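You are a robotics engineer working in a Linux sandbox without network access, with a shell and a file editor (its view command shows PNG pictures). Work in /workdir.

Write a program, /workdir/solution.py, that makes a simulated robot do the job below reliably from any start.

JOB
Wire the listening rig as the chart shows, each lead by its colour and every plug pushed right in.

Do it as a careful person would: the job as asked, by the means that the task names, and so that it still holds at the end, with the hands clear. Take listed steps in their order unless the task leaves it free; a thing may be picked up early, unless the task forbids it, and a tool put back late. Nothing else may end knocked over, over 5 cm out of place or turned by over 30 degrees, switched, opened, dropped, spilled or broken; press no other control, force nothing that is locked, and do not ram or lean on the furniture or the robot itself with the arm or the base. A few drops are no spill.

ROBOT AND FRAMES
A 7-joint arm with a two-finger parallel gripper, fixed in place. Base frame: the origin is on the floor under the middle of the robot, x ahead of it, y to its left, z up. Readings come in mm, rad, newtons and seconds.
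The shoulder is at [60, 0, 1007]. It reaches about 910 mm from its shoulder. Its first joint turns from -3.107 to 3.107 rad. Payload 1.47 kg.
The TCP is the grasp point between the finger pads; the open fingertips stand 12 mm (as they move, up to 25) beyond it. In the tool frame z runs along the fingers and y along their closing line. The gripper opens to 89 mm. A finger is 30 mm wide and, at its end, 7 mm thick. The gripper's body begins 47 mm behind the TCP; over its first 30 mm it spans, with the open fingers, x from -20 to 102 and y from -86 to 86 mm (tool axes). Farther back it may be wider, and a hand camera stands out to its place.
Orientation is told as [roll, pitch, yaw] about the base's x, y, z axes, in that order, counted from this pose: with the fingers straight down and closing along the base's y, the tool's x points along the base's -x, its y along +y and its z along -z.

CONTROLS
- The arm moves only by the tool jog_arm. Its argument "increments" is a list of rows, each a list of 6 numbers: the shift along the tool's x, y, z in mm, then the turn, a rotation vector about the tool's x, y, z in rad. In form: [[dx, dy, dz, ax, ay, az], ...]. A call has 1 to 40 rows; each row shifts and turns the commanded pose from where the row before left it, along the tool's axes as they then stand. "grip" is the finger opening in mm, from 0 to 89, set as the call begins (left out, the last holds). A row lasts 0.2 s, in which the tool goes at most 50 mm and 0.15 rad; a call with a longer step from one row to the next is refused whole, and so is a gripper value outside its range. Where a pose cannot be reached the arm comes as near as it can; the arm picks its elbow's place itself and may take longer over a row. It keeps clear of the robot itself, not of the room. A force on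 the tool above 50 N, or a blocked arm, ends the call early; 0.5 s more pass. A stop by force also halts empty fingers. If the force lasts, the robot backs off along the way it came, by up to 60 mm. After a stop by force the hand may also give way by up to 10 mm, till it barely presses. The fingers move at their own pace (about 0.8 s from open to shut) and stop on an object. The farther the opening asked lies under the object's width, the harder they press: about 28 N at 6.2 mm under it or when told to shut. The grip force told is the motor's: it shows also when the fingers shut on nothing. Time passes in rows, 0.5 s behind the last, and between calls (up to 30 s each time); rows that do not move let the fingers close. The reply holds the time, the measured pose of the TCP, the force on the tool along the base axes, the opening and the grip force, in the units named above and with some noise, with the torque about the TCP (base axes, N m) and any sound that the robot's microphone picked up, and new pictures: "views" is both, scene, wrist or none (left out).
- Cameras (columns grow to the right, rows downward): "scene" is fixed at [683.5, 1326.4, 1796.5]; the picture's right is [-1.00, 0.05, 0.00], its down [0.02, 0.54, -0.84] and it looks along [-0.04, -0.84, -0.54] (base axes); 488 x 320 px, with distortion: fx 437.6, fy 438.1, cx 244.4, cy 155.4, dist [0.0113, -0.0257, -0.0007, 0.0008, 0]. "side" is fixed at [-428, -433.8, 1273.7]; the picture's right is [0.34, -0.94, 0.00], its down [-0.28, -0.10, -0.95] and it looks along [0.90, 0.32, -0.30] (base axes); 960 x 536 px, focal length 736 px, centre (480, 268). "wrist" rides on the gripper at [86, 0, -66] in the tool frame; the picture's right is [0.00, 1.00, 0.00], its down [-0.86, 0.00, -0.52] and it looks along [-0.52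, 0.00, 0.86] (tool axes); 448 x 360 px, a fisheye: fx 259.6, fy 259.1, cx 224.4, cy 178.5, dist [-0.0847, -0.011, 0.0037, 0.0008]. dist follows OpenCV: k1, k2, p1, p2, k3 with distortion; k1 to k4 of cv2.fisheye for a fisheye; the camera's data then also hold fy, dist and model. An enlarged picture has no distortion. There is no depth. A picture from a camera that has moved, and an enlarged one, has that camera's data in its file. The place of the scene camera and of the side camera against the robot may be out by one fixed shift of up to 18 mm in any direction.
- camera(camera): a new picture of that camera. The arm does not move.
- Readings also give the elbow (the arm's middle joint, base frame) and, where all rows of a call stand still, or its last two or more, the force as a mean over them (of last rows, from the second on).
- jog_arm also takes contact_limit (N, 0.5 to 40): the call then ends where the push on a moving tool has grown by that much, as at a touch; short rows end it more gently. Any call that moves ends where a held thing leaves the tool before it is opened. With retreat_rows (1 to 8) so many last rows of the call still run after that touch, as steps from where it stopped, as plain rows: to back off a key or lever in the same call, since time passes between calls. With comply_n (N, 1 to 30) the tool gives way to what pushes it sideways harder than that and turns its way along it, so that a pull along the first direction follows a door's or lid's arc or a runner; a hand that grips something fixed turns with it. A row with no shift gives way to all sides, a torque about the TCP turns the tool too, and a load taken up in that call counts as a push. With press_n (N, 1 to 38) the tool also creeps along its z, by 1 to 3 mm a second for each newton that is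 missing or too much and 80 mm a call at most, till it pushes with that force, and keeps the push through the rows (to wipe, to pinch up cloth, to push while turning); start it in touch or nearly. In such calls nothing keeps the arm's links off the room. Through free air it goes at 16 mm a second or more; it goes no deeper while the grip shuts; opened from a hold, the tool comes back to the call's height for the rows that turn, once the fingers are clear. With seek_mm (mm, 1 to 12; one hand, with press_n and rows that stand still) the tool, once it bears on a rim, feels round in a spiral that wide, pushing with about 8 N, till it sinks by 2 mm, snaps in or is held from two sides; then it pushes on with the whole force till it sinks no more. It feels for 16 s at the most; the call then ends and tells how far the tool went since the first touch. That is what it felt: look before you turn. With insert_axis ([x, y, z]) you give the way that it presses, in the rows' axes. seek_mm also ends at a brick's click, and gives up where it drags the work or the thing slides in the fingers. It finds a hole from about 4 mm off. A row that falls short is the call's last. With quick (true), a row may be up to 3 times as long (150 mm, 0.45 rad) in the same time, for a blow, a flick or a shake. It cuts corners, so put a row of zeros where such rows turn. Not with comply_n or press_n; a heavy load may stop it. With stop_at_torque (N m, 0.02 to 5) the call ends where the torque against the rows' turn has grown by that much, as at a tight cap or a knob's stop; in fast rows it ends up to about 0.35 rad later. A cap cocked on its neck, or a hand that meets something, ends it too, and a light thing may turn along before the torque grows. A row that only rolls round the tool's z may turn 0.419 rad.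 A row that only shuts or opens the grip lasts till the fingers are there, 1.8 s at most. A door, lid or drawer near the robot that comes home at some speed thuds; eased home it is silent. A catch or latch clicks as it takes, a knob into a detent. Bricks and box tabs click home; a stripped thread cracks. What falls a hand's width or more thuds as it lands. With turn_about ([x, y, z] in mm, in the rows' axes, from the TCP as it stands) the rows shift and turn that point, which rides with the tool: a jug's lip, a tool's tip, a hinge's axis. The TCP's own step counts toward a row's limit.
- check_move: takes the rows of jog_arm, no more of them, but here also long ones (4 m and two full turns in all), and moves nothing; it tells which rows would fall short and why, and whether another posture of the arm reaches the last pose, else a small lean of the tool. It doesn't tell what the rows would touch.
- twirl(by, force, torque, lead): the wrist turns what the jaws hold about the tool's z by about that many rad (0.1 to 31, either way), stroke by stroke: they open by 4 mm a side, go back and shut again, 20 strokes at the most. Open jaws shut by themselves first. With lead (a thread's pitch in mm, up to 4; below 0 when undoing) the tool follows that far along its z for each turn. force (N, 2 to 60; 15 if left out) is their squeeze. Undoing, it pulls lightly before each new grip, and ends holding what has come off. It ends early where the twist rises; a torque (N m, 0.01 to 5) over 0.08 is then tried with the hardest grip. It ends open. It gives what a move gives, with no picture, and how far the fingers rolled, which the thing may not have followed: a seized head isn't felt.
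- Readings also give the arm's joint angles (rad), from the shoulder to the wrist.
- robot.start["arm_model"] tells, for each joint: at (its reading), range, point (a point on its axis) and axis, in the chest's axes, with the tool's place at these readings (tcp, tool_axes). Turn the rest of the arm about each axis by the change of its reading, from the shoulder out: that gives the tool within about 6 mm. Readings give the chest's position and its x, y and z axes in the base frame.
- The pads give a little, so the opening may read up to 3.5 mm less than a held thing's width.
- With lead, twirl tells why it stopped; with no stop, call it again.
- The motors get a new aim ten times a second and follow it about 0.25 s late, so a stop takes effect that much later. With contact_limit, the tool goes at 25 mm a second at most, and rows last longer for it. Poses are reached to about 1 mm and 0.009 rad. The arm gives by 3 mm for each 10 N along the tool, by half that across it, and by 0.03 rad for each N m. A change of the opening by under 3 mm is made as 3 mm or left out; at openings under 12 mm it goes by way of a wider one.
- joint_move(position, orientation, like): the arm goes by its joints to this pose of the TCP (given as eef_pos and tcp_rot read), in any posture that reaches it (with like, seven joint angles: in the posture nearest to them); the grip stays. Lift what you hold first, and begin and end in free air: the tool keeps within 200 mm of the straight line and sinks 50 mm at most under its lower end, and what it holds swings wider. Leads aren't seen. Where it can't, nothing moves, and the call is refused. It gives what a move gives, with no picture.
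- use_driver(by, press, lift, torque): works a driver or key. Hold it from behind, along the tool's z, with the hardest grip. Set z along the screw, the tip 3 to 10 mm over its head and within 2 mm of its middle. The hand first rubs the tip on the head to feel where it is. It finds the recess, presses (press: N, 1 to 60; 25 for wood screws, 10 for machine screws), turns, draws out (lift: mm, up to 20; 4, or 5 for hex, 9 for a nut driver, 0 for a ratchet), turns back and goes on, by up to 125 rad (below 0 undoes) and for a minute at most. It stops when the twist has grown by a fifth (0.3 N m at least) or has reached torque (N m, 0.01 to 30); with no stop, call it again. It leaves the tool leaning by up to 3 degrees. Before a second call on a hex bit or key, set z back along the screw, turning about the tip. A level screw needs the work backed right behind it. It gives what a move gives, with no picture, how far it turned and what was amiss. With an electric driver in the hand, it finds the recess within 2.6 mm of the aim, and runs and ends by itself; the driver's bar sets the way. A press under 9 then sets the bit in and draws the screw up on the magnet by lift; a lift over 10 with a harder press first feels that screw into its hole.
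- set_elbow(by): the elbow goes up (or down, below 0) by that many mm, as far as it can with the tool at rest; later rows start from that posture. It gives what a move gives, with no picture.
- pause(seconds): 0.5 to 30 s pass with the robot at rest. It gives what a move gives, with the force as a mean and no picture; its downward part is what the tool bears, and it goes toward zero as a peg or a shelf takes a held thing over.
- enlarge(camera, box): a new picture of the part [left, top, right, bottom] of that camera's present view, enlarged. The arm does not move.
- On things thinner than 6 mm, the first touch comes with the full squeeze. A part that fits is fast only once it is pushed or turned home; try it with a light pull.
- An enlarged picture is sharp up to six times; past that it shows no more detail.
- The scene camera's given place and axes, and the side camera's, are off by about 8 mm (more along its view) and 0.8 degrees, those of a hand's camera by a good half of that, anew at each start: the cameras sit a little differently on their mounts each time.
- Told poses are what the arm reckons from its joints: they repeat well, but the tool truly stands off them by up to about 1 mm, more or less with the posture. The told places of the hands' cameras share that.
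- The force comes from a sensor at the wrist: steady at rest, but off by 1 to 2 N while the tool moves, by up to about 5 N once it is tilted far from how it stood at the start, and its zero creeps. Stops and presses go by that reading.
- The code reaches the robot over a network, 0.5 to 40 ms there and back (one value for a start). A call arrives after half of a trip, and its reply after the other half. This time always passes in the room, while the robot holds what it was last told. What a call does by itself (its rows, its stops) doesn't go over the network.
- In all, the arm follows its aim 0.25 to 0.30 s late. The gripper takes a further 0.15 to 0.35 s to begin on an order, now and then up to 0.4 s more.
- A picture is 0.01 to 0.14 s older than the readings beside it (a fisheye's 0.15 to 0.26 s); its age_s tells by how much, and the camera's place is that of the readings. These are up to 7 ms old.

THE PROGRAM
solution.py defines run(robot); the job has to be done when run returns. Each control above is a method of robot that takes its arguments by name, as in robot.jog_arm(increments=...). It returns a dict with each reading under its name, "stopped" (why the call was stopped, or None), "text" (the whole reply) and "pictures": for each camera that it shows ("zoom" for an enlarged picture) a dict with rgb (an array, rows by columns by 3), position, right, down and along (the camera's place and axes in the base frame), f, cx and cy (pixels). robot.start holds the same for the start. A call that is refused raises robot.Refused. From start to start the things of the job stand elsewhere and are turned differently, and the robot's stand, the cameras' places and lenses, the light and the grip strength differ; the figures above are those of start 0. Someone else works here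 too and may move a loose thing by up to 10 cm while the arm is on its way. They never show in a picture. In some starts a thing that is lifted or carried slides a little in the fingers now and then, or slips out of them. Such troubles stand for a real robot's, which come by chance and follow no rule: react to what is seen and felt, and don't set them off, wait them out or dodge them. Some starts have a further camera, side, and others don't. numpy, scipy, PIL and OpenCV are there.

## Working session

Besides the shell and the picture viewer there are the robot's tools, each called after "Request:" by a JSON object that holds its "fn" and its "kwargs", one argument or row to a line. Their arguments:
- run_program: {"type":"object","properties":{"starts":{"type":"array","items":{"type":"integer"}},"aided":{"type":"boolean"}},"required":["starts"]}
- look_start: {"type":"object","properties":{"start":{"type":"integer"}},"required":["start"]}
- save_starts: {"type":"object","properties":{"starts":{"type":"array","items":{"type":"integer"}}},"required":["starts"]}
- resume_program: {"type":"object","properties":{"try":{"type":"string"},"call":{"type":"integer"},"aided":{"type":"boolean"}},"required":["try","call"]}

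Start 0 reads:
time: 0.0
eef_pos: [375.4, 247.0, 1129.5]
tcp_rot: [0.003, 0.003, -0.005]
contact_force: [0.0, 0.0, 0.0]
wrist_torque: [0.0, 0.0, 0.0]
grip_width: 88.7
grip_force: 0.0
joint angles: [0.733, -0.241, -0.061, 1.827, -0.009, 1.555, -2.461]
elbow: [48.0, -15.1, 1304.1]
chest position: [-0.1, 0.1, 1007.0]
chest axes: [[1.0, -0.0002, 0.0], [0.0002, 1.0, 0.0], [0.0, 0.0, 1.0]]
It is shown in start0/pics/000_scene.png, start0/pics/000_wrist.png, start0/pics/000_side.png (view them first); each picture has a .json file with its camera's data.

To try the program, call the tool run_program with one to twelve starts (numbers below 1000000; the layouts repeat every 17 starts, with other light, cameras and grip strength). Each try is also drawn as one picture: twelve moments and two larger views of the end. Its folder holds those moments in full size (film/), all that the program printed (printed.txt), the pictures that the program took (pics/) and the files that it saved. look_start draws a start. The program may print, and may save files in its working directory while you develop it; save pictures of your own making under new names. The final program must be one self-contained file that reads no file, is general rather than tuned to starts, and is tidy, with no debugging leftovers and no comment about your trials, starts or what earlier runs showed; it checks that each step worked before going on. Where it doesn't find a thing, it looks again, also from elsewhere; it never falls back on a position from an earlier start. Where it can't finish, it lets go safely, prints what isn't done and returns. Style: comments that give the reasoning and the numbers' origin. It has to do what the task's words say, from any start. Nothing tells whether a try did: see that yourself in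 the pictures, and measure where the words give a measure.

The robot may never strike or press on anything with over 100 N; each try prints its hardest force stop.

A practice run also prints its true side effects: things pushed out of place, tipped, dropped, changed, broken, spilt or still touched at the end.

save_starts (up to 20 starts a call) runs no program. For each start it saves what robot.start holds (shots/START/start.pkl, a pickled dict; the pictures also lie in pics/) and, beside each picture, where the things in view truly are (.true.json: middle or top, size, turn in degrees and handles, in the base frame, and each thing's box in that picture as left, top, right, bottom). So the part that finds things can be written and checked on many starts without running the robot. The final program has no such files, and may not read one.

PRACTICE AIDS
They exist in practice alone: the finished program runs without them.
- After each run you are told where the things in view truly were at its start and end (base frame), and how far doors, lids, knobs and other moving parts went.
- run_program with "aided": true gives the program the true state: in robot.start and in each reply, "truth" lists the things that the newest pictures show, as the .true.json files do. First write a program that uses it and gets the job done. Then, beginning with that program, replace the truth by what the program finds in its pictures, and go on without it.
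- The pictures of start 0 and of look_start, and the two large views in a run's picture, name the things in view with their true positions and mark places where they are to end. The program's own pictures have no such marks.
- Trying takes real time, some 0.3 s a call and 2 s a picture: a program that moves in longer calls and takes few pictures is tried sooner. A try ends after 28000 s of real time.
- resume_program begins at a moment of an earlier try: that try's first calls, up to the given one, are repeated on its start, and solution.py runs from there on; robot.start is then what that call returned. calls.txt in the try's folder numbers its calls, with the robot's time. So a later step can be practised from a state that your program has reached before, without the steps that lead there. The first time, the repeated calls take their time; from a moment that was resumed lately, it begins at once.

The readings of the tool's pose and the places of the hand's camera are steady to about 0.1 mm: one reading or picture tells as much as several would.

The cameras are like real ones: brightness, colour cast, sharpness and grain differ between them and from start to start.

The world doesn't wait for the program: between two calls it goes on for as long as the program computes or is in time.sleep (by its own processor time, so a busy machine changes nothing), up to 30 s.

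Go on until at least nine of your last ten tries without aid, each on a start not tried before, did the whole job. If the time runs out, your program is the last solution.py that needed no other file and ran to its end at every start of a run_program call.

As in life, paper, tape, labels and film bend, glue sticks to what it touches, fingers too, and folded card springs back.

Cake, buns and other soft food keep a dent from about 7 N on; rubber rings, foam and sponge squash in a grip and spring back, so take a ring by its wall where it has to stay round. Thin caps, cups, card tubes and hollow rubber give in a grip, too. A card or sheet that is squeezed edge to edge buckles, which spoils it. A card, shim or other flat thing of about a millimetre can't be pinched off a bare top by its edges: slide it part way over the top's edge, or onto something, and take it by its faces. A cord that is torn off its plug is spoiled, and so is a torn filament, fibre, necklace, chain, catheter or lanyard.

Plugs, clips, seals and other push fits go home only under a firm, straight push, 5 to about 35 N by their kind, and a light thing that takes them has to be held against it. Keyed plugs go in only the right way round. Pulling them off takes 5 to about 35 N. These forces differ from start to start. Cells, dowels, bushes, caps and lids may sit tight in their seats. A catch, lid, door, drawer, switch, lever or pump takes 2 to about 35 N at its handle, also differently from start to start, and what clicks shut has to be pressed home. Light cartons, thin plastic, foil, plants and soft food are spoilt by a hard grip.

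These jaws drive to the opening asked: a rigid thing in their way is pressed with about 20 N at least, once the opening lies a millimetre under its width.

```bash
cd /workdir; ls -laR . | head -50; cat start0/pics/*.json; nproc; free -g; python3 -c "import cv2, numpy, scipy; print(cv2.__version__, numpy.__version__, scipy.__version__)"
```

```text
.:
total 16
drwxr-xr-x  4 agent agent 4096 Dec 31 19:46 .
drwxr-xr-x 22 root  root  4096 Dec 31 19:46 ..
drwxr-xr-x  2 agent agent 4096 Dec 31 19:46 pics
drwxr-xr-x  3 agent agent 4096 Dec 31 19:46 start0

./pics:
total 8
drwxr-xr-x 2 agent agent 4096 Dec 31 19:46 .
drwxr-xr-x 4 agent agent 4096 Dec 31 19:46 ..

./start0:
total 12
drwxr-xr-x 3 agent agent 4096 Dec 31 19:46 .
drwxr-xr-x 4 agent agent 4096 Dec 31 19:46 ..
drwxr-xr-x 2 agent agent 4096 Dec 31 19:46 pics

./start0/pics:
total 1180
drwxr-xr-x 2 agent agent   4096 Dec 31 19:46 .
drwxr-xr-x 3 agent agent   4096 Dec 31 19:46 ..
-rw-r--r-- 1 agent agent    275 Jan  1  1970 000_scene.json
-rw-r--r-- 1 agent agent 244388 Jan  1  1970 000_scene.png
-rw-r--r-- 1 agent agent    197 Jan  1  1970 000_side.json
-rw-r--r-- 1 agent agent 727873 Jan  1  1970 000_side.png
-rw-r--r-- 1 agent agent    269 Jan  1  1970 000_wrist.json
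-rw-r--r-- 1 agent agent 211694 Jan  1  1970 000_wrist.png
{"position": [683.5, 1326.4, 1796.5], "right": [-0.999, 0.0454, 0.0], "down": [0.0245, 0.5394, -0.8417], "along": [-0.0382, -0.8408, -0.5399], "f": 437.6, "cx": 244.4, "cy": 155.4, "fy": 438.1, "dist": [0.0113, -0.0257, -0.0007, 0.0008, 0], "model": "radial", "age_s": 0.113}{"position": [-428.0, -433.8, 1273.7], "right": [0.3379, -0.9412, 0.0], "down": [-0.282, -0.1012, -0.9541], "along": [0.8979, 0.3224, -0.2996], "f": 736.3, "cx": 480.0, "cy": 268.0, "age_s": 0.115}{"position": [288.9, 247.4, 1195.8], "right": [0.0062, 1.0, 0.0045], "down": [0.8577, -0.0076, 0.5141], "along": [0.5141, 0.0007, -0.8577], "f": 259.6, "cx": 224.4, "cy": 178.5, "fy": 259.1, "dist": [-0.0847, -0.011, 0.0037, 0.0008], "model": "fisheye", "age_s": 0.216}2
               total        used        free      shared  buff/cache   available
Mem:               3           0           3           0           0           3
Swap:              0           0           0
4.12.0 2.3.5 1.16.1
```

View /workdir/start0/pics/000_scene.png

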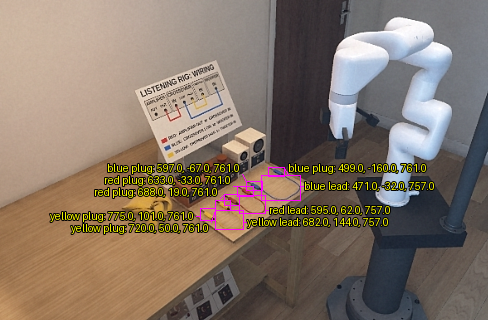

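View /workdir/start0/pics/000_wrist.png

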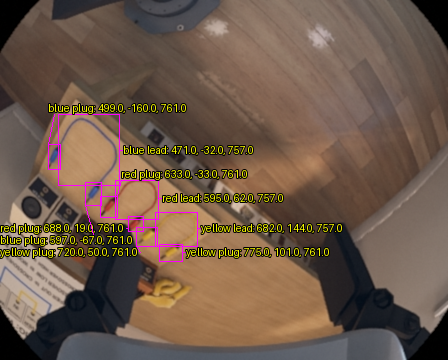

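View /workdir/start0/pics/000_side.png

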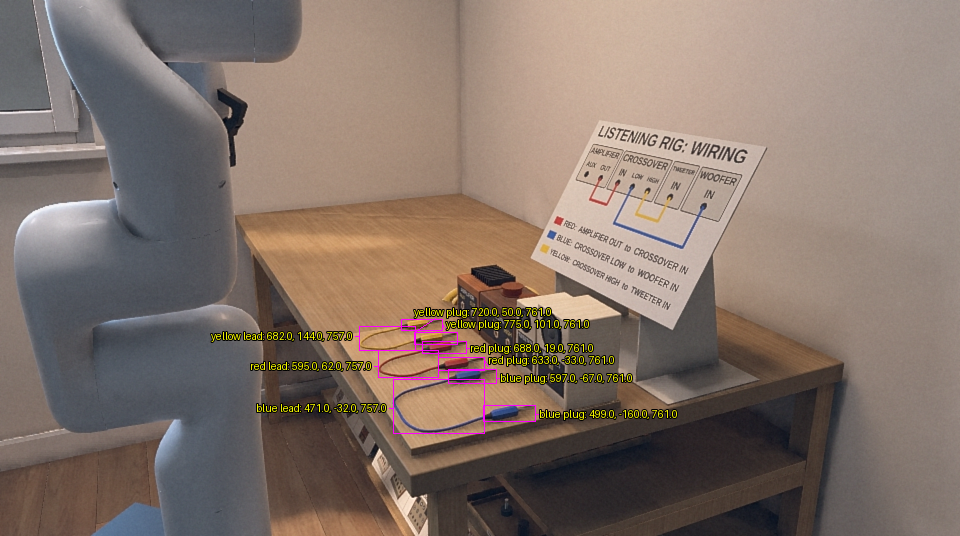

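Request:
{"fn": "save_starts", "kwargs": {
  "starts": [0,1,2,3,4,5,6,7,8,9,10,11,12,13,14,15,16]
}}

```text
shots/0: start.pkl, pics/000_scene.true.json, pics/000_wrist.true.json, pics/000_side.true.json
shots/1: start.pkl, pics/000_scene.true.json, pics/000_wrist.true.json, pics/000_side.true.json
shots/2: start.pkl, pics/000_scene.true.json, pics/000_wrist.true.json, pics/000_side.true.json
shots/3: start.pkl, pics/000_scene.true.json, pics/000_wrist.true.json, pics/000_side.true.json
shots/4: start.pkl, pics/000_scene.true.json, pics/000_wrist.true.json, pics/000_side.true.json
shots/5: start.pkl, pics/000_scene.true.json, pics/000_wrist.true.json, pics/000_side.true.json
shots/6: start.pkl, pics/000_scene.true.json, pics/000_wrist.true.json, pics/000_side.true.json
shots/7: start.pkl, pics/000_scene.true.json, pics/000_wrist.true.json, pics/000_side.true.json
shots/8: start.pkl, pics/000_scene.true.json, pics/000_wrist.true.json, pics/000_side.true.json
shots/9: start.pkl, pics/000_scene.true.json, pics/000_wrist.true.json, pics/000_side.true.json
shots/10: start.pkl, pics/000_scene.true.json, pics/000_wrist.true.json, pics/000_side.true.json
shots/11: start.pkl, pics/000_scene.true.json, pics/000_wrist.true.json, pics/000_side.true.json
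shots/12: start.pkl, pics/000_scene.true.json, pics/000_wrist.true.json, pics/000_side.true.json
shots/13: start.pkl, pics/000_scene.true.json, pics/000_wrist.true.json, pics/000_side.true.json
shots/14: start.pkl, pics/000_scene.true.json, pics/000_wrist.true.json, pics/000_side.true.json
shots/15: start.pkl, pics/000_scene.true.json, pics/000_wrist.true.json, pics/000_side.true.json
shots/16: start.pkl, pics/000_scene.true.json, pics/000_wrist.true.json, pics/000_side.true.json
```

```bash
cd /workdir; ls shots/0 shots/0/pics; cat shots/0/pics/000_scene.true.json; echo; python3 -c "
import pickle
d=pickle.load(open('shots/0/start.pkl','rb'))
for k,v in d.items():
    if k=='pictures':
        for c,p in v.items():
            print(c,{a:(b.shape if hasattr(b,'shape') and b.size>10 else b) for a,b in p.items()})
    else: print(k,v)
"
```

```text
shots/0:
pics
start.pkl

shots/0/pics:
000_scene.json
000_scene.png
000_scene.true.json
000_side.json
000_side.png
000_side.true.json
000_wrist.json
000_wrist.png
000_wrist.true.json
{"time_s": 0.0, "things": [{"name": "red lead", "centre": [595.0, 62.0, 757.0], "corners": [[589.0, 98.0, 756.0], [560.0, 61.0, 756.0], [602.0, 0.0, 761.0], [657.0, 51.0, 761.0]], "top_z": 761.0, "box": [239, 195, 265, 213]}, {"name": "red plug", "centre": [688.0, 19.0, 761.0], "size": [15.0, 15.0, 70.0], "yaw": -137.0, "tilt": 90, "foot_top_z": [754.0, 769.0], "box": [224, 194, 239, 205]}, {"name": "red plug", "centre": [633.0, -33.0, 761.0], "size": [15.0, 15.0, 70.0], "yaw": -137.0, "tilt": 90, "foot_top_z": [754.0, 769.0], "box": [237, 186, 253, 196]}, {"name": "blue lead", "centre": [471.0, -32.0, 757.0], "corners": [[412.0, -52.0, 756.0], [468.0, -127.0, 761.0], [566.0, -35.0, 761.0], [488.0, 23.0, 756.0]], "top_z": 761.0, "box": [261, 175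, 300, 200]}, {"name": "blue plug", "centre": [597.0, -67.0, 761.0], "size": [15.0, 15.0, 70.0], "yaw": -137.0, "tilt": 90, "foot_top_z": [754.0, 769.0], "box": [246, 181, 262, 190]}, {"name": "blue plug", "centre": [499.0, -160.0, 761.0], "size": [15.0, 15.0, 70.0], "yaw": -137.0, "tilt": 90, "foot_top_z": [754.0, 769.0], "box": [268, 167, 284, 176]}, {"name": "yellow lead", "centre": [682.0, 144.0, 757.0], "corners": [[646.0, 158.0, 756.0], [689.0, 82.0, 761.0], [744.0, 134.0, 761.0], [685.0, 179.0, 756.0]], "top_z": 761.0, "box": [215, 210, 243, 229]}, {"name": "yellow plug", "centre": [775.0, 101.0, 761.0], "size": [15.0, 15.0, 70.0], "yaw": -137.0, "tilt": 90, "foot_top_z": [754.0, 769.0], "box": [200, 208, 215, 220]}, {"name": "yellow plug", "centre": [720.0, 50.0, 761.0], "size": [15.0, 15.0, 70.0], "yaw": -137.0, "tilt": 90, "foot_top_z": [754.0, 769.0], "box": [215, 200, 230, 210]}]}
stopped None
text time: 0.0
eef_pos: [375.4, 247.0, 1129.5]
tcp_rot: [0.003, 0.003, -0.005]
contact_force: [0.0, 0.0, 0.0]
wrist_torque: [0.0, 0.0, 0.0]
grip_width: 88.7
grip_force: 0.0
joint angles: [0.733, -0.241, -0.061, 1.827, -0.009, 1.555, -2.461]
elbow: [48.0, -15.1, 1304.1]
chest position: [-0.1, 0.1, 1007.0]
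chest axes: [[1.0, -0.0002, 0.0], [0.0002, 1.0, 0.0], [0.0, 0.0, 1.0]]
time 0.0
eef_pos [375.4, 247.0, 1129.5]
tcp_rot [0.003, 0.003, -0.005]
contact_force [0.0, 0.0, 0.0]
wrist_torque [0.0, 0.0, 0.0]
grip_width 88.7
grip_force 0.0
joint angles [0.733, -0.241, -0.061, 1.827, -0.009, 1.555, -2.461]
elbow [48.0, -15.1, 1304.1]
chest position [-0.1, 0.1, 1007.0]
chest axes [[1.0, -0.0002, 0.0], [0.0002, 1.0, 0.0], [0.0, 0.0, 1.0]]
scene {'position': array([ 683.5, 1326.4, 1796.5]), 'right': array([-0.999 ,  0.0454,  0.    ]), 'down': array([ 0.0245,  0.5394, -0.8417]), 'along': array([-0.0382, -0.8408, -0.5399]), 'f': 437.6, 'cx': 244.4, 'cy': 155.4, 'fy': 438.1, 'dist': array([ 0.0113, -0.0257, -0.0007,  0.0008,  0.    ]), 'model': 'radial', 'age_s': 0.113, 'rgb': (320, 488, 3)}
wrist {'position': array([ 288.9,  247.4, 1195.8]), 'right': array([0.0062, 1.    , 0.0045]), 'down': array([ 0.8577, -0.0076,  0.5141]), 'along': array([ 5.141e-01,  7.000e-04, -8.577e-01]), 'f': 259.6, 'cx': 224.4, 'cy': 178.5, 'fy': 259.1, 'dist': array([-0.0847, -0.011 ,  0.0037,  0.0008]), 'model': 'fisheye', 'age_s': 0.216, 'rgb': (360, 448, 3)}
side {'position': array([-428. , -433.8, 1273.7]), 'right': array([ 0.3379, -0.9412,  0.    ]), 'down': array([-0.282 , -0.1012, -0.9541]), 'along': array([ 0.8979,  0.3224, -0.2996]), 'f': 736.3, 'cx': 480.0, 'cy': 268.0, 'age_s': 0.115, 'rgb': (536, 960, 3)}
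arm_model {'at': [0.73321, -0.24155, -0.06074, 1.82719, -0.00908, 1.55561, -2.46144], 'range': [[-3.05433, 3.05433], [-2.02458, 2.05949], [-3.05433, 3.05433], [-0.05236, 3.15905], [-3.05433, 3.05433], [-1.65806, 3.10669], [-3.05433, 3.05433]], 'point': [[60.0, 0.0, 0.0], [60.0, 0.0, 0.0], [7.9, -46.9, 284.5], [47.8, -15.2, 297.0], [317.0, 198.5, 369.3], [317.0, 198.5, 369.3], [376.0, 246.3, 272.3]], 'axis': [[0.0, 0.0, 1.0], [-0.6693, 0.743, 0.0], [-0.1778, -0.1601, 0.971], [-0.6242, 0.7811, 0.0145], [0.781, 0.6244, -0.0153], [-0.6244, 0.7811, 0.0054], [-0.0035, 0.0041, -1.0]], 'slides': [False, False, False, False, False, False, False], 'tcp': [375.4, 247.0, 122.5], 'tool_axes': [[-1.0, 0.0058, 0.0036], [0.0058, 1.0, 0.0041], [-0.0035, 0.0041, -1.0]]}
```

```bash
cd /workdir; mkdir -p v; python3 -c "
import cv2,numpy as np
for cam,(w,h),n in (('scene',(488,320),4),('wrist',(448,360),4),('side',(640,357),3)):
    ims=[]
    for s in range(17):
        im=cv2.imread(f'shots/{s}/pics/000_{cam}.png')
        print(cam,s,im.shape)
        im=cv2.resize(im,(w,h),interpolation=cv2.INTER_AREA)
        cv2.putText(im,str(s),(5,25),0,0.8,(0,255,0),2)
        ims.append(im)
    while len(ims)%n: ims.append(ims[0]*0)
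    cv2.imwrite(f'v/all_{cam}.png',np.vstack([np.hstack(ims[i:i+n]) for i in range(0,len(ims),n)]))
"
```

```text
scene 0 (320, 488, 3)
scene 1 (320, 488, 3)
scene 2 (320, 488, 3)
scene 3 (320, 488, 3)
scene 4 (320, 488, 3)
scene 5 (320, 488, 3)
scene 6 (320, 488, 3)
scene 7 (320, 488, 3)
scene 8 (320, 488, 3)
scene 9 (320, 488, 3)
scene 10 (320, 488, 3)
scene 11 (320, 488, 3)
scene 12 (320, 488, 3)
scene 13 (320, 488, 3)
scene 14 (320, 488, 3)
scene 15 (320, 488, 3)
scene 16 (320, 488, 3)
wrist 0 (360, 448, 3)
wrist 1 (360, 448, 3)
wrist 2 (360, 448, 3)
wrist 3 (360, 448, 3)
wrist 4 (360, 448, 3)
wrist 5 (360, 448, 3)
wrist 6 (360, 448, 3)
wrist 7 (360, 448, 3)
wrist 8 (360, 448, 3)
wrist 9 (360, 448, 3)
wrist 10 (360, 448, 3)
wrist 11 (360, 448, 3)
wrist 12 (360, 448, 3)
wrist 13 (360, 448, 3)
wrist 14 (360, 448, 3)
wrist 15 (360, 448, 3)
wrist 16 (360, 448, 3)
side 0 (536, 960, 3)
side 1 (536, 960, 3)
side 2 (536, 960, 3)
side 3 (536, 960, 3)
side 4 (536, 960, 3)
side 5 (536, 960, 3)
side 6 (536, 960, 3)
side 7 (536, 960, 3)
side 8 (536, 960, 3)
side 9 (536, 960, 3)
side 10 (536, 960, 3)
side 11 (536, 960, 3)
side 12 (536, 960, 3)
side 13 (536, 960, 3)
side 14 (536, 960, 3)
side 15 (536, 960, 3)
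side 16 (536, 960, 3)
```

View /workdir/v/all_scene.png

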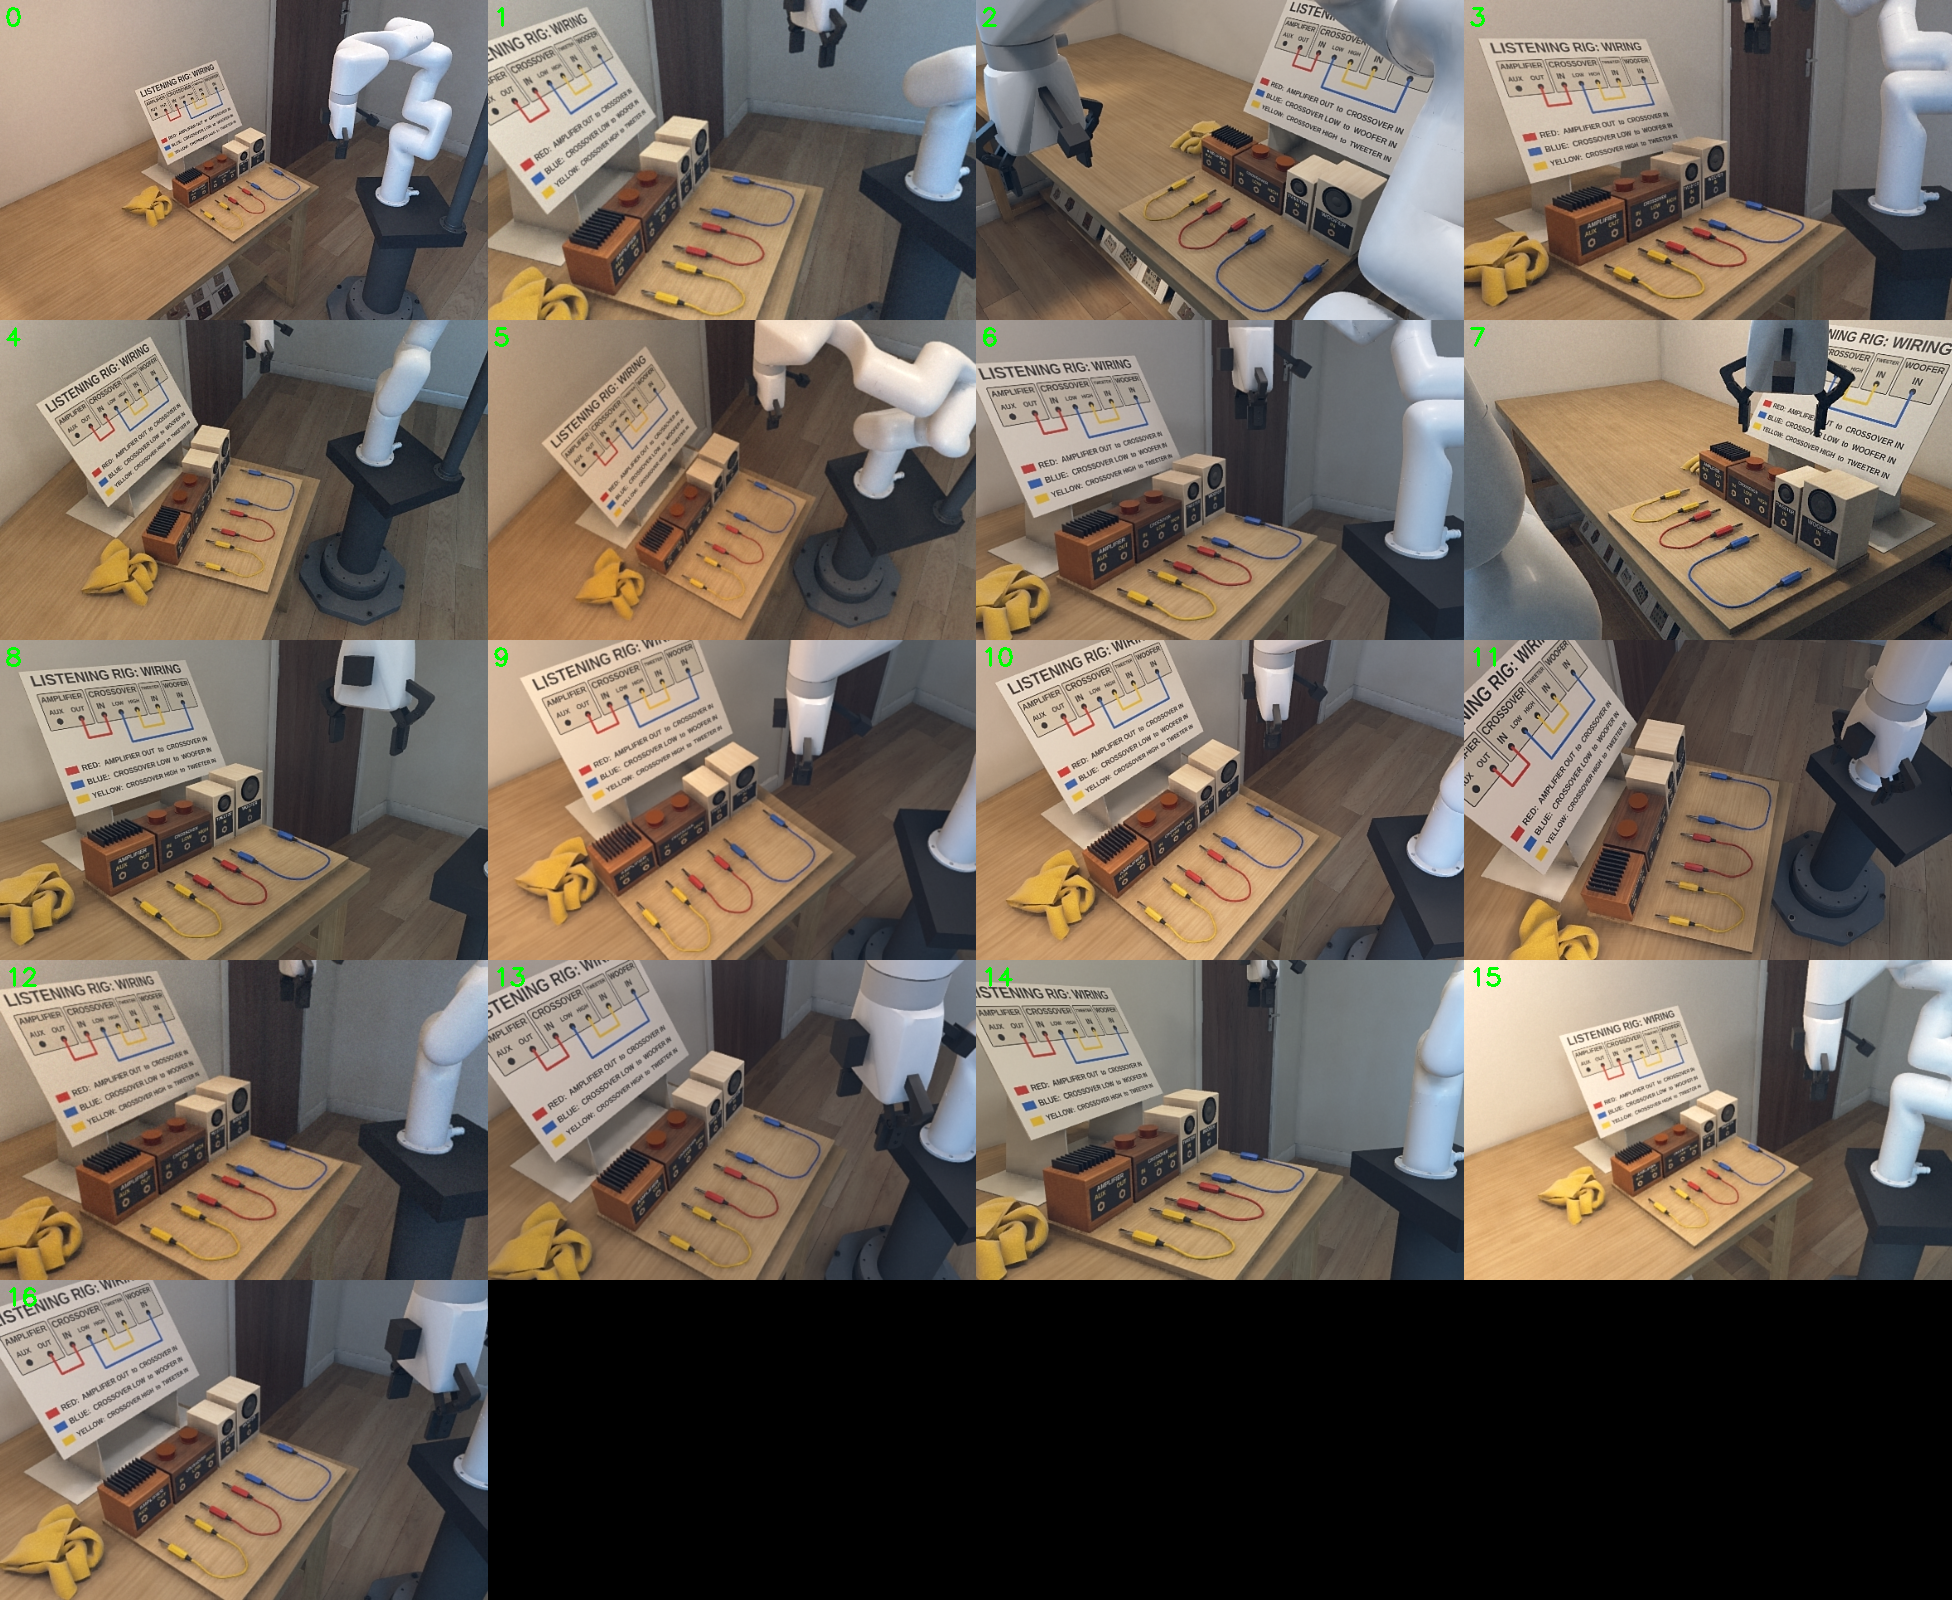

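View /workdir/v/all_side.png

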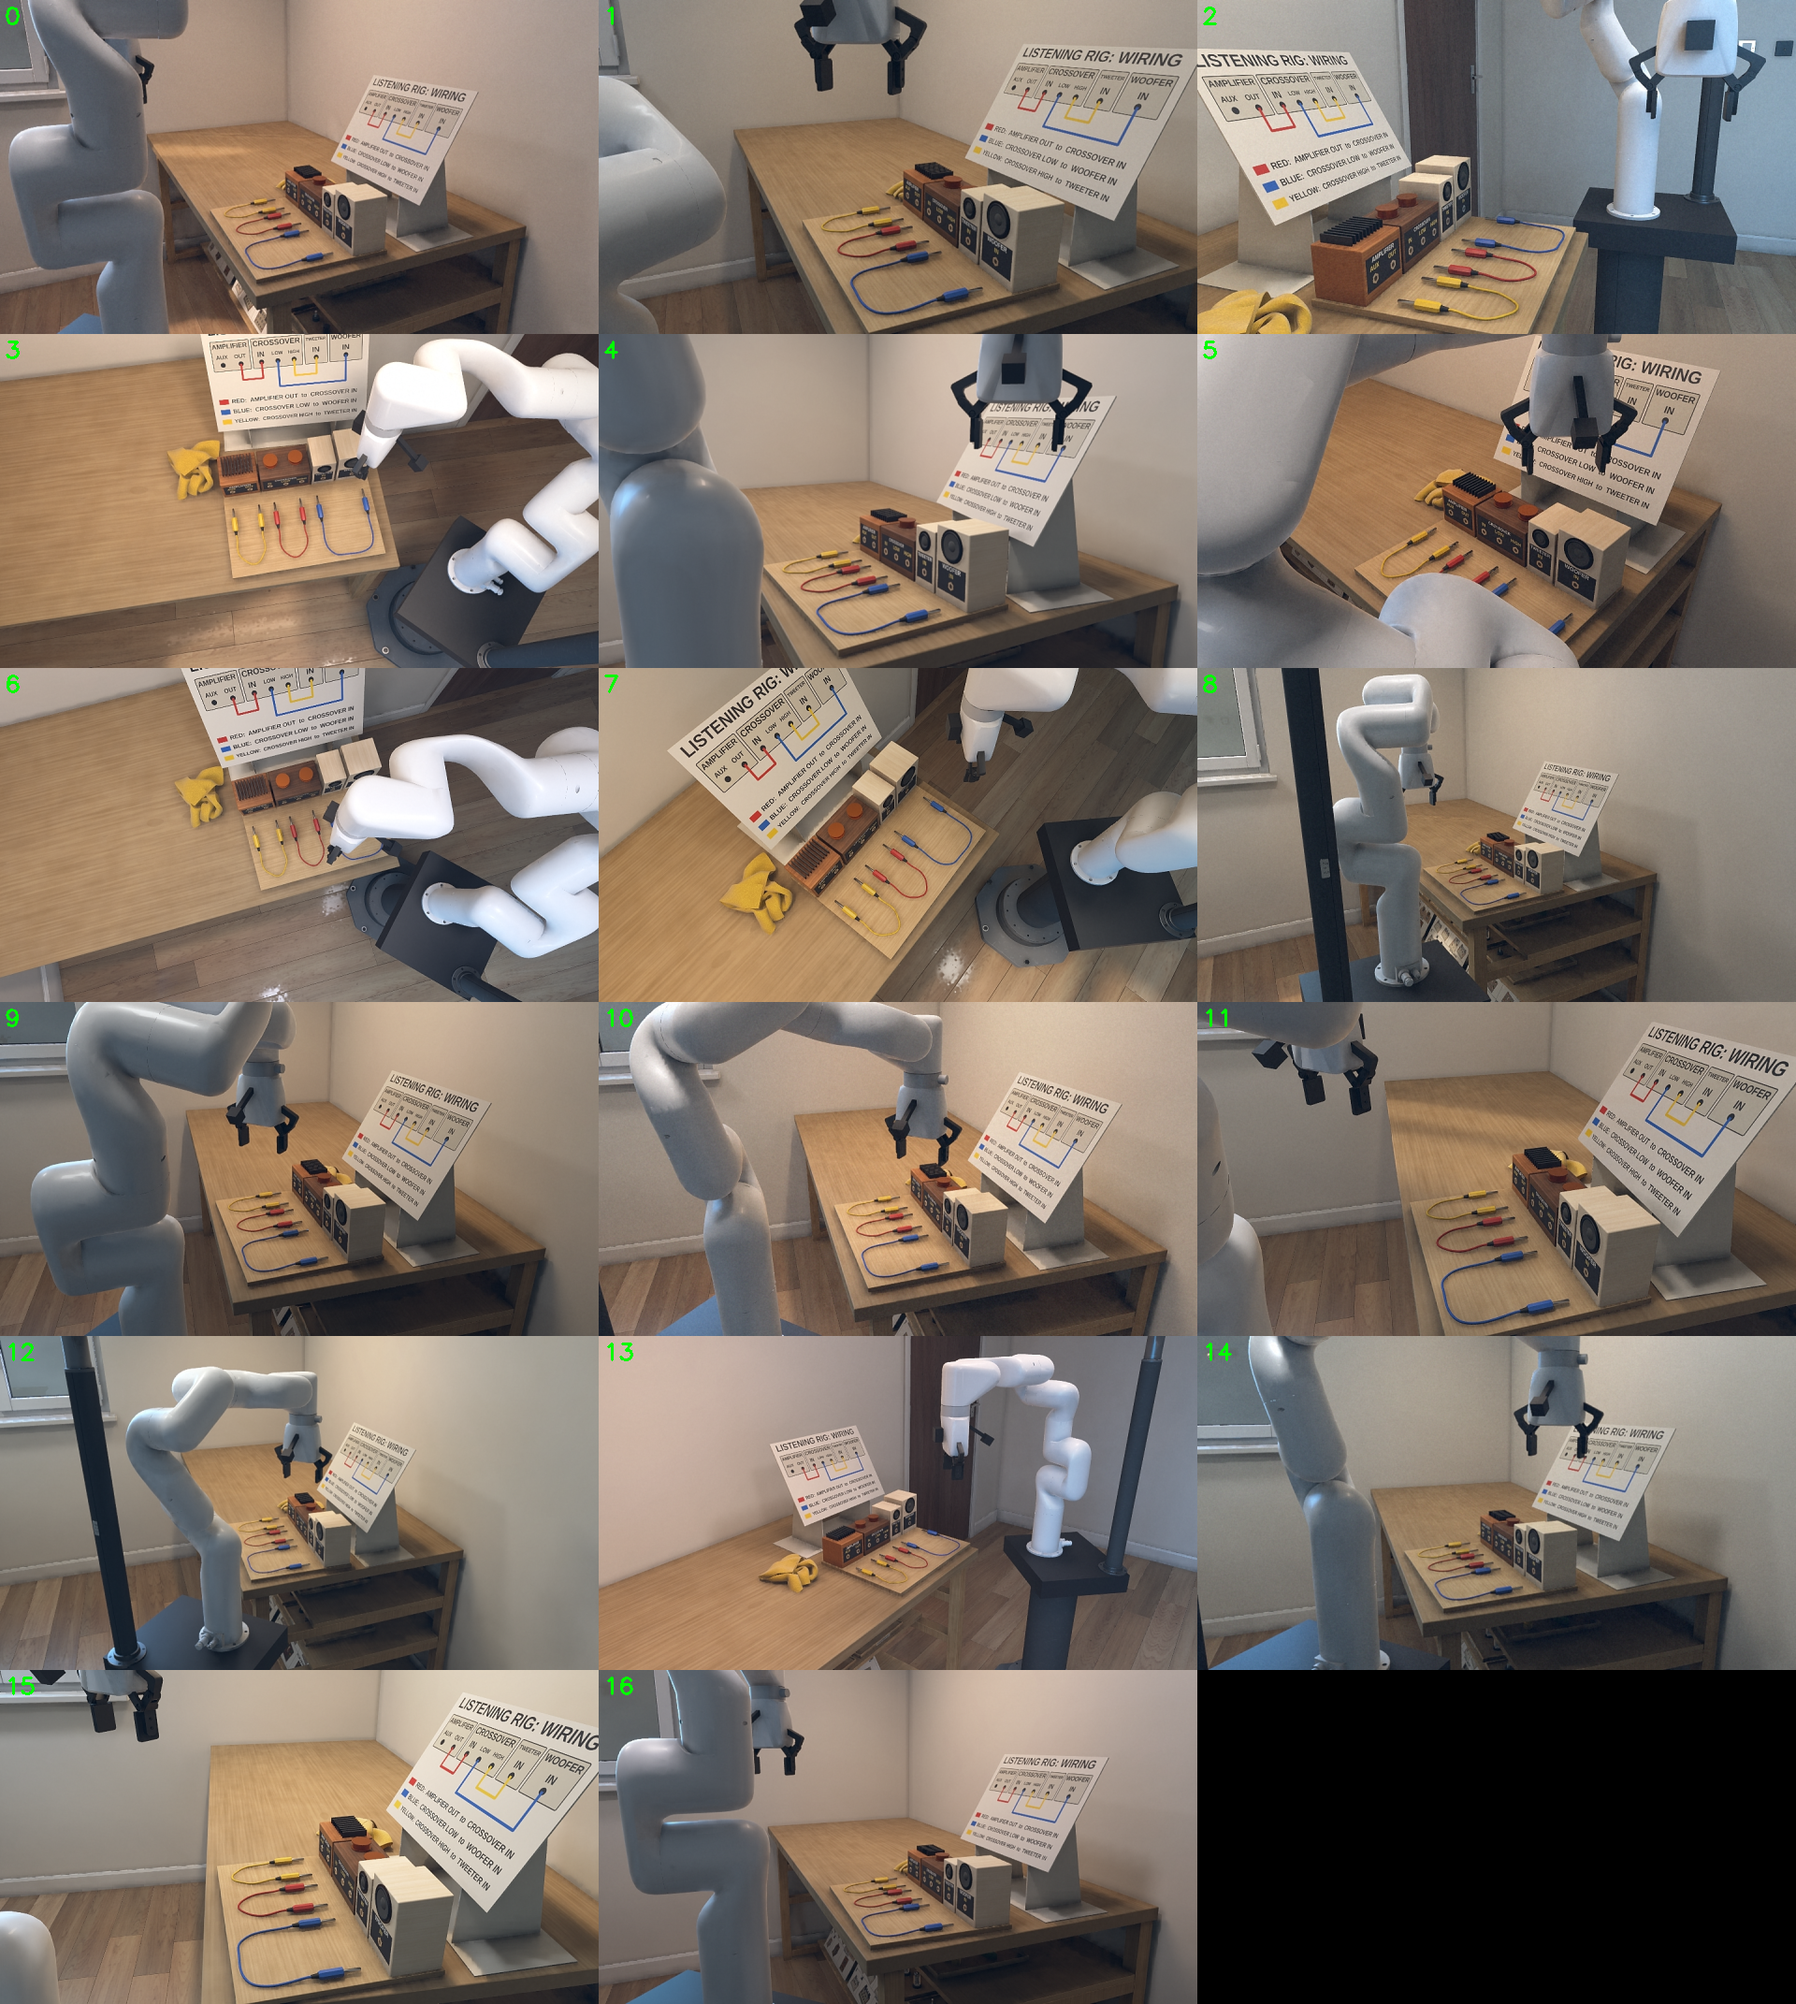

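View /workdir/v/all_wrist.png

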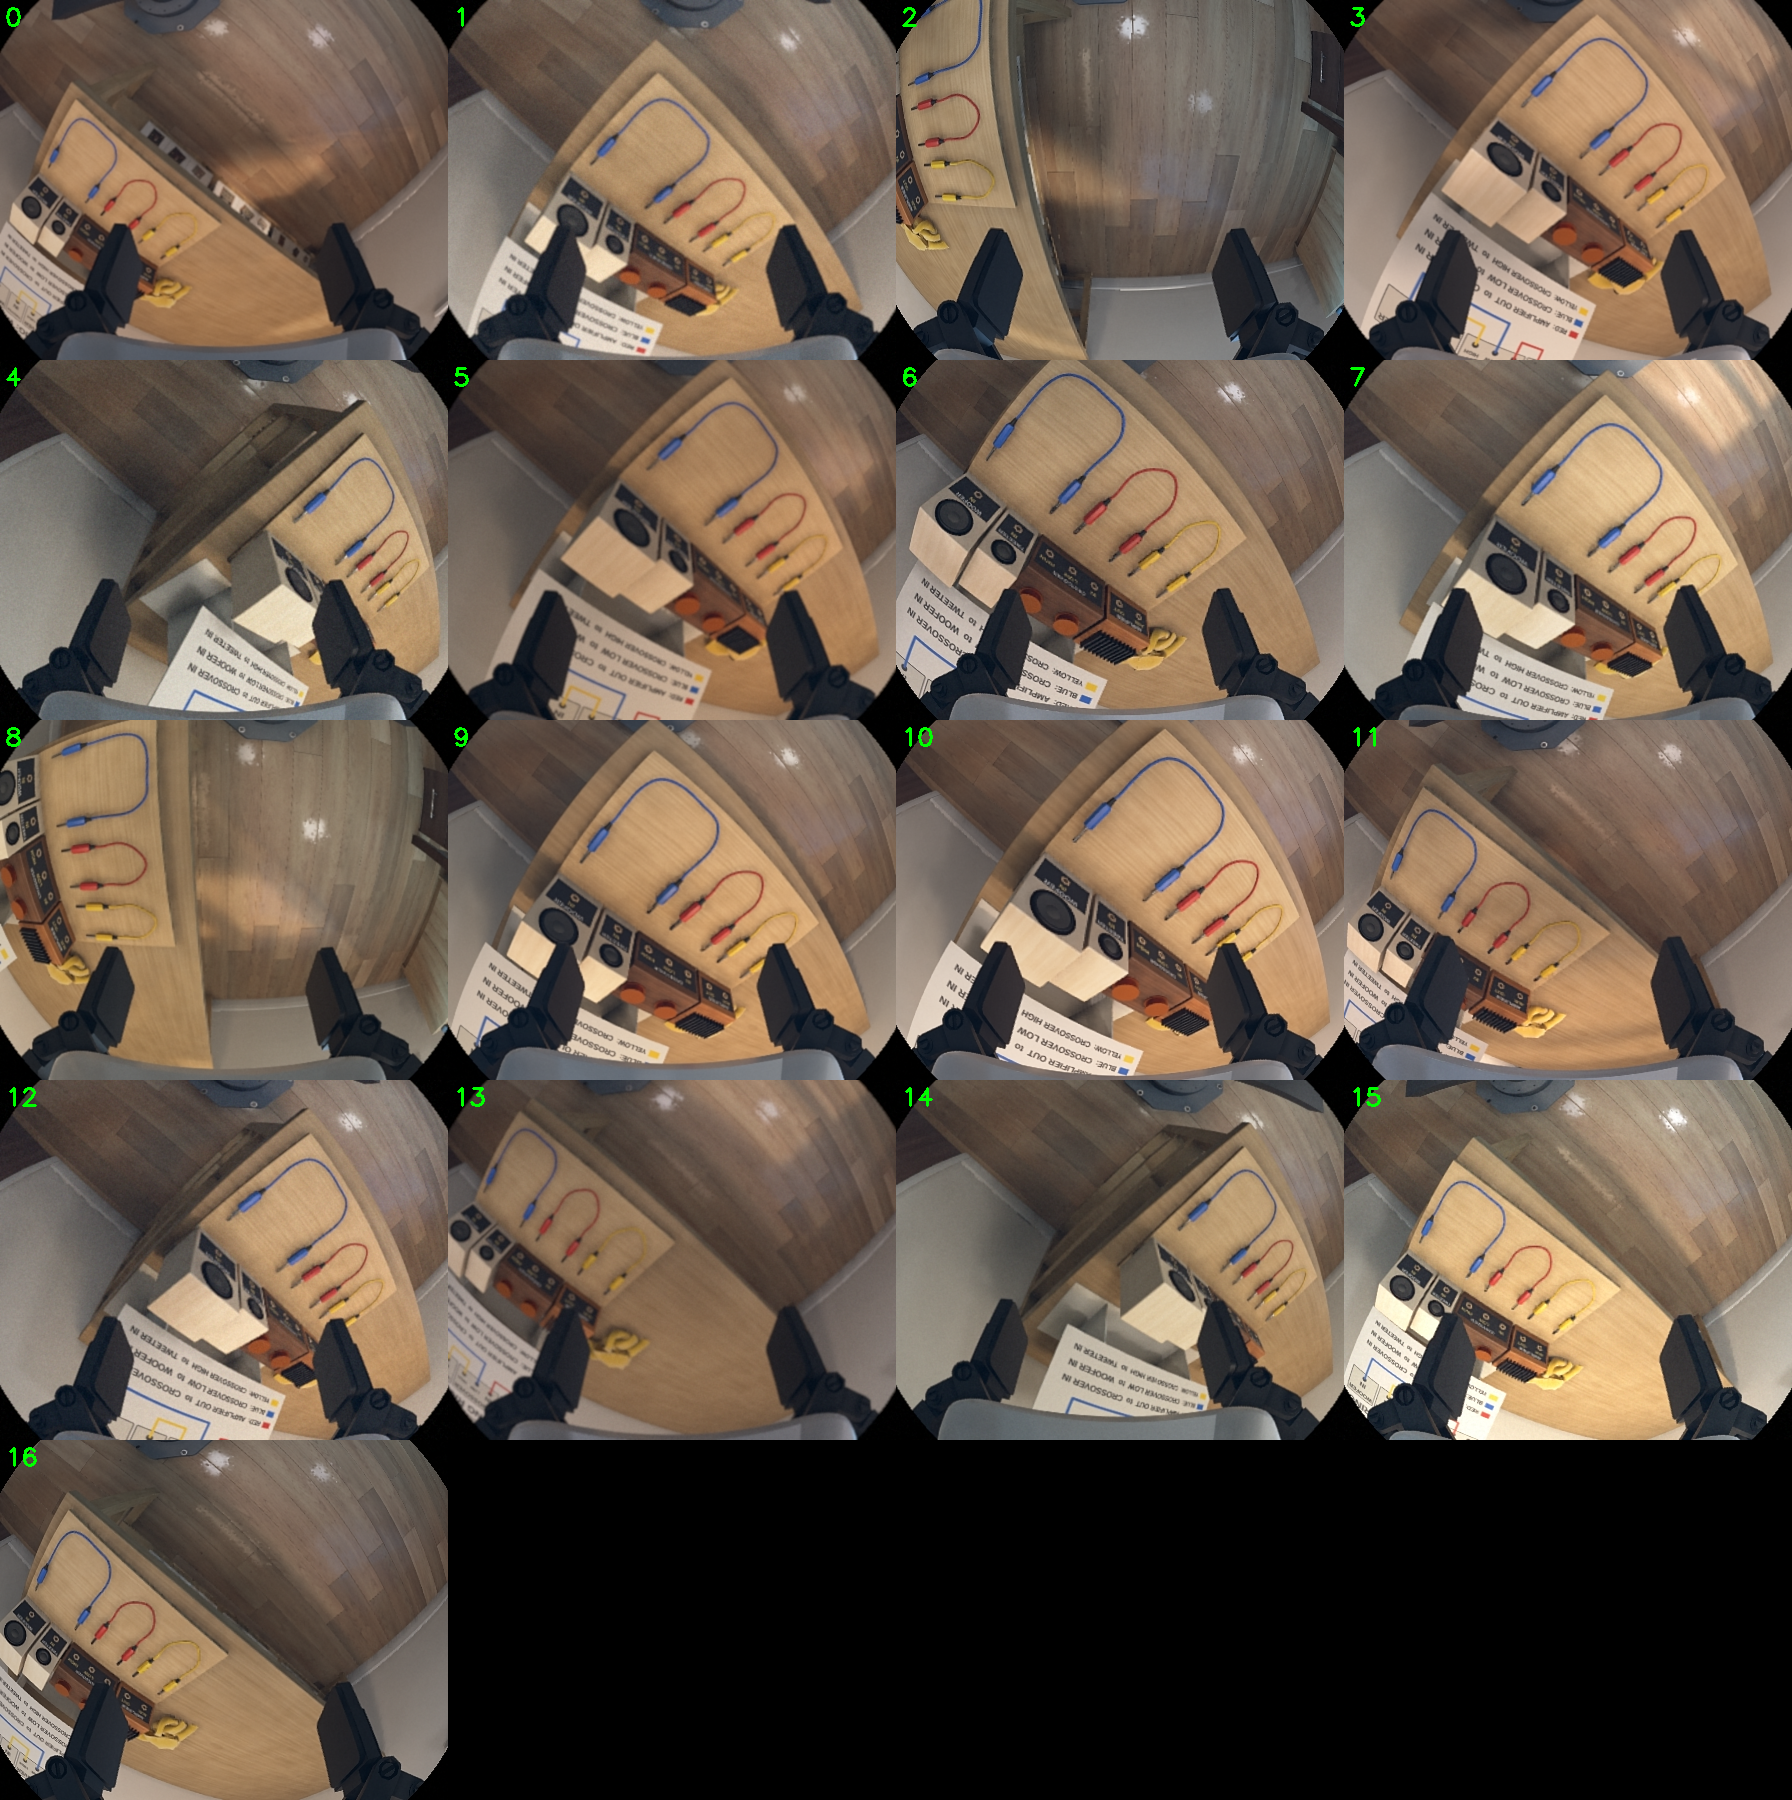

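```bash
cd /workdir; python3 -c "
import json,pickle,numpy as np
np.set_printoptions(precision=1,suppress=True,linewidth=200)
for s in range(17):
    d=pickle.load(open(f'shots/{s}/start.pkl','rb'))
    best=[]
    for c in ('scene','side','wrist'):
        t=json.load(open(f'shots/{s}/pics/000_{c}.true.json'))['things']
        if len(t)>len(best): best=t
    pl=[t for t in best if 'plug' in t['name']]
    yaw=np.radians(pl[0]['yaw']); 
    P=np.array([t['centre'] for t in pl])
    u=P[3]-P[4]; u[2]=0; u/=np.linalg.norm(u); v=np.array([-u[1],u[0],0])
    Q=(P-P[3])
    print(s,'eef',d['eef_pos'],d['tcp_rot'],'chest',d['chest position'],'yaws',[t['yaw'] for t in pl], 'mid',P.mean(0), 'u',Q@u,'v',Q@v, list(d.keys())[-4:], set(t['name'] for t in best)-{'red plug','blue plug','yellow plug','red lead','blue lead','yellow lead'})
    w=d['wrist']; print('    ',w['f'],w['cx'],w['cy'],w['dist'],w['age_s'],d['grip_width'])
"
```

```text
0 eef [375.4, 247.0, 1129.5] [0.003, 0.003, -0.005] chest [-0.1, 0.1, 1007.0] yaws [-137.0, -137.0, -137.0, -137.0, -137.0, -137.0] mid [652. -15. 761.] u [-260.3 -184.6 -135.1    0.  -379.9 -304.9] v [-0.2 -0.2 -0.2  0.  -0.  -0.7] ['chest position', 'chest axes', 'pictures', 'arm_model'] set()Traceback (most recent call last):
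  File "<string>", line 16, in <module>
    w=d['wrist']; print('    ',w['f'],w['cx'],w['cy'],w['dist'],w['age_s'],d['grip_width'])
      ~^^^^^^^^^
KeyError: 'wrist'
```

Request:
{"fn": "look_start", "kwargs": {
  "start": 3
}}

```text
time: 0.0
eef_pos: [413.2, 54.1, 1107.1]
tcp_rot: [-0.002, 0.002, -0.002]
contact_force: [0.0, 0.0, 0.0]
wrist_torque: [0.0, 0.0, 0.0]
grip_width: 88.8
grip_force: 0.1
joint angles: [1.379, -0.707, -0.808, 1.997, -0.49, 1.669, -2.484]
elbow: [66.0, -166.9, 1252.9]
chest position: [-0.2, 0.3, 1007.0]
chest axes: [[1.0, -0.0002, 0.0], [0.0002, 1.0, 0.0], [0.0, 0.0, 1.0]]
pictures: runs/002_start3/pics/000_scene.png, runs/002_start3/pics/000_wrist.png, runs/002_start3/pics/000_side.png
```

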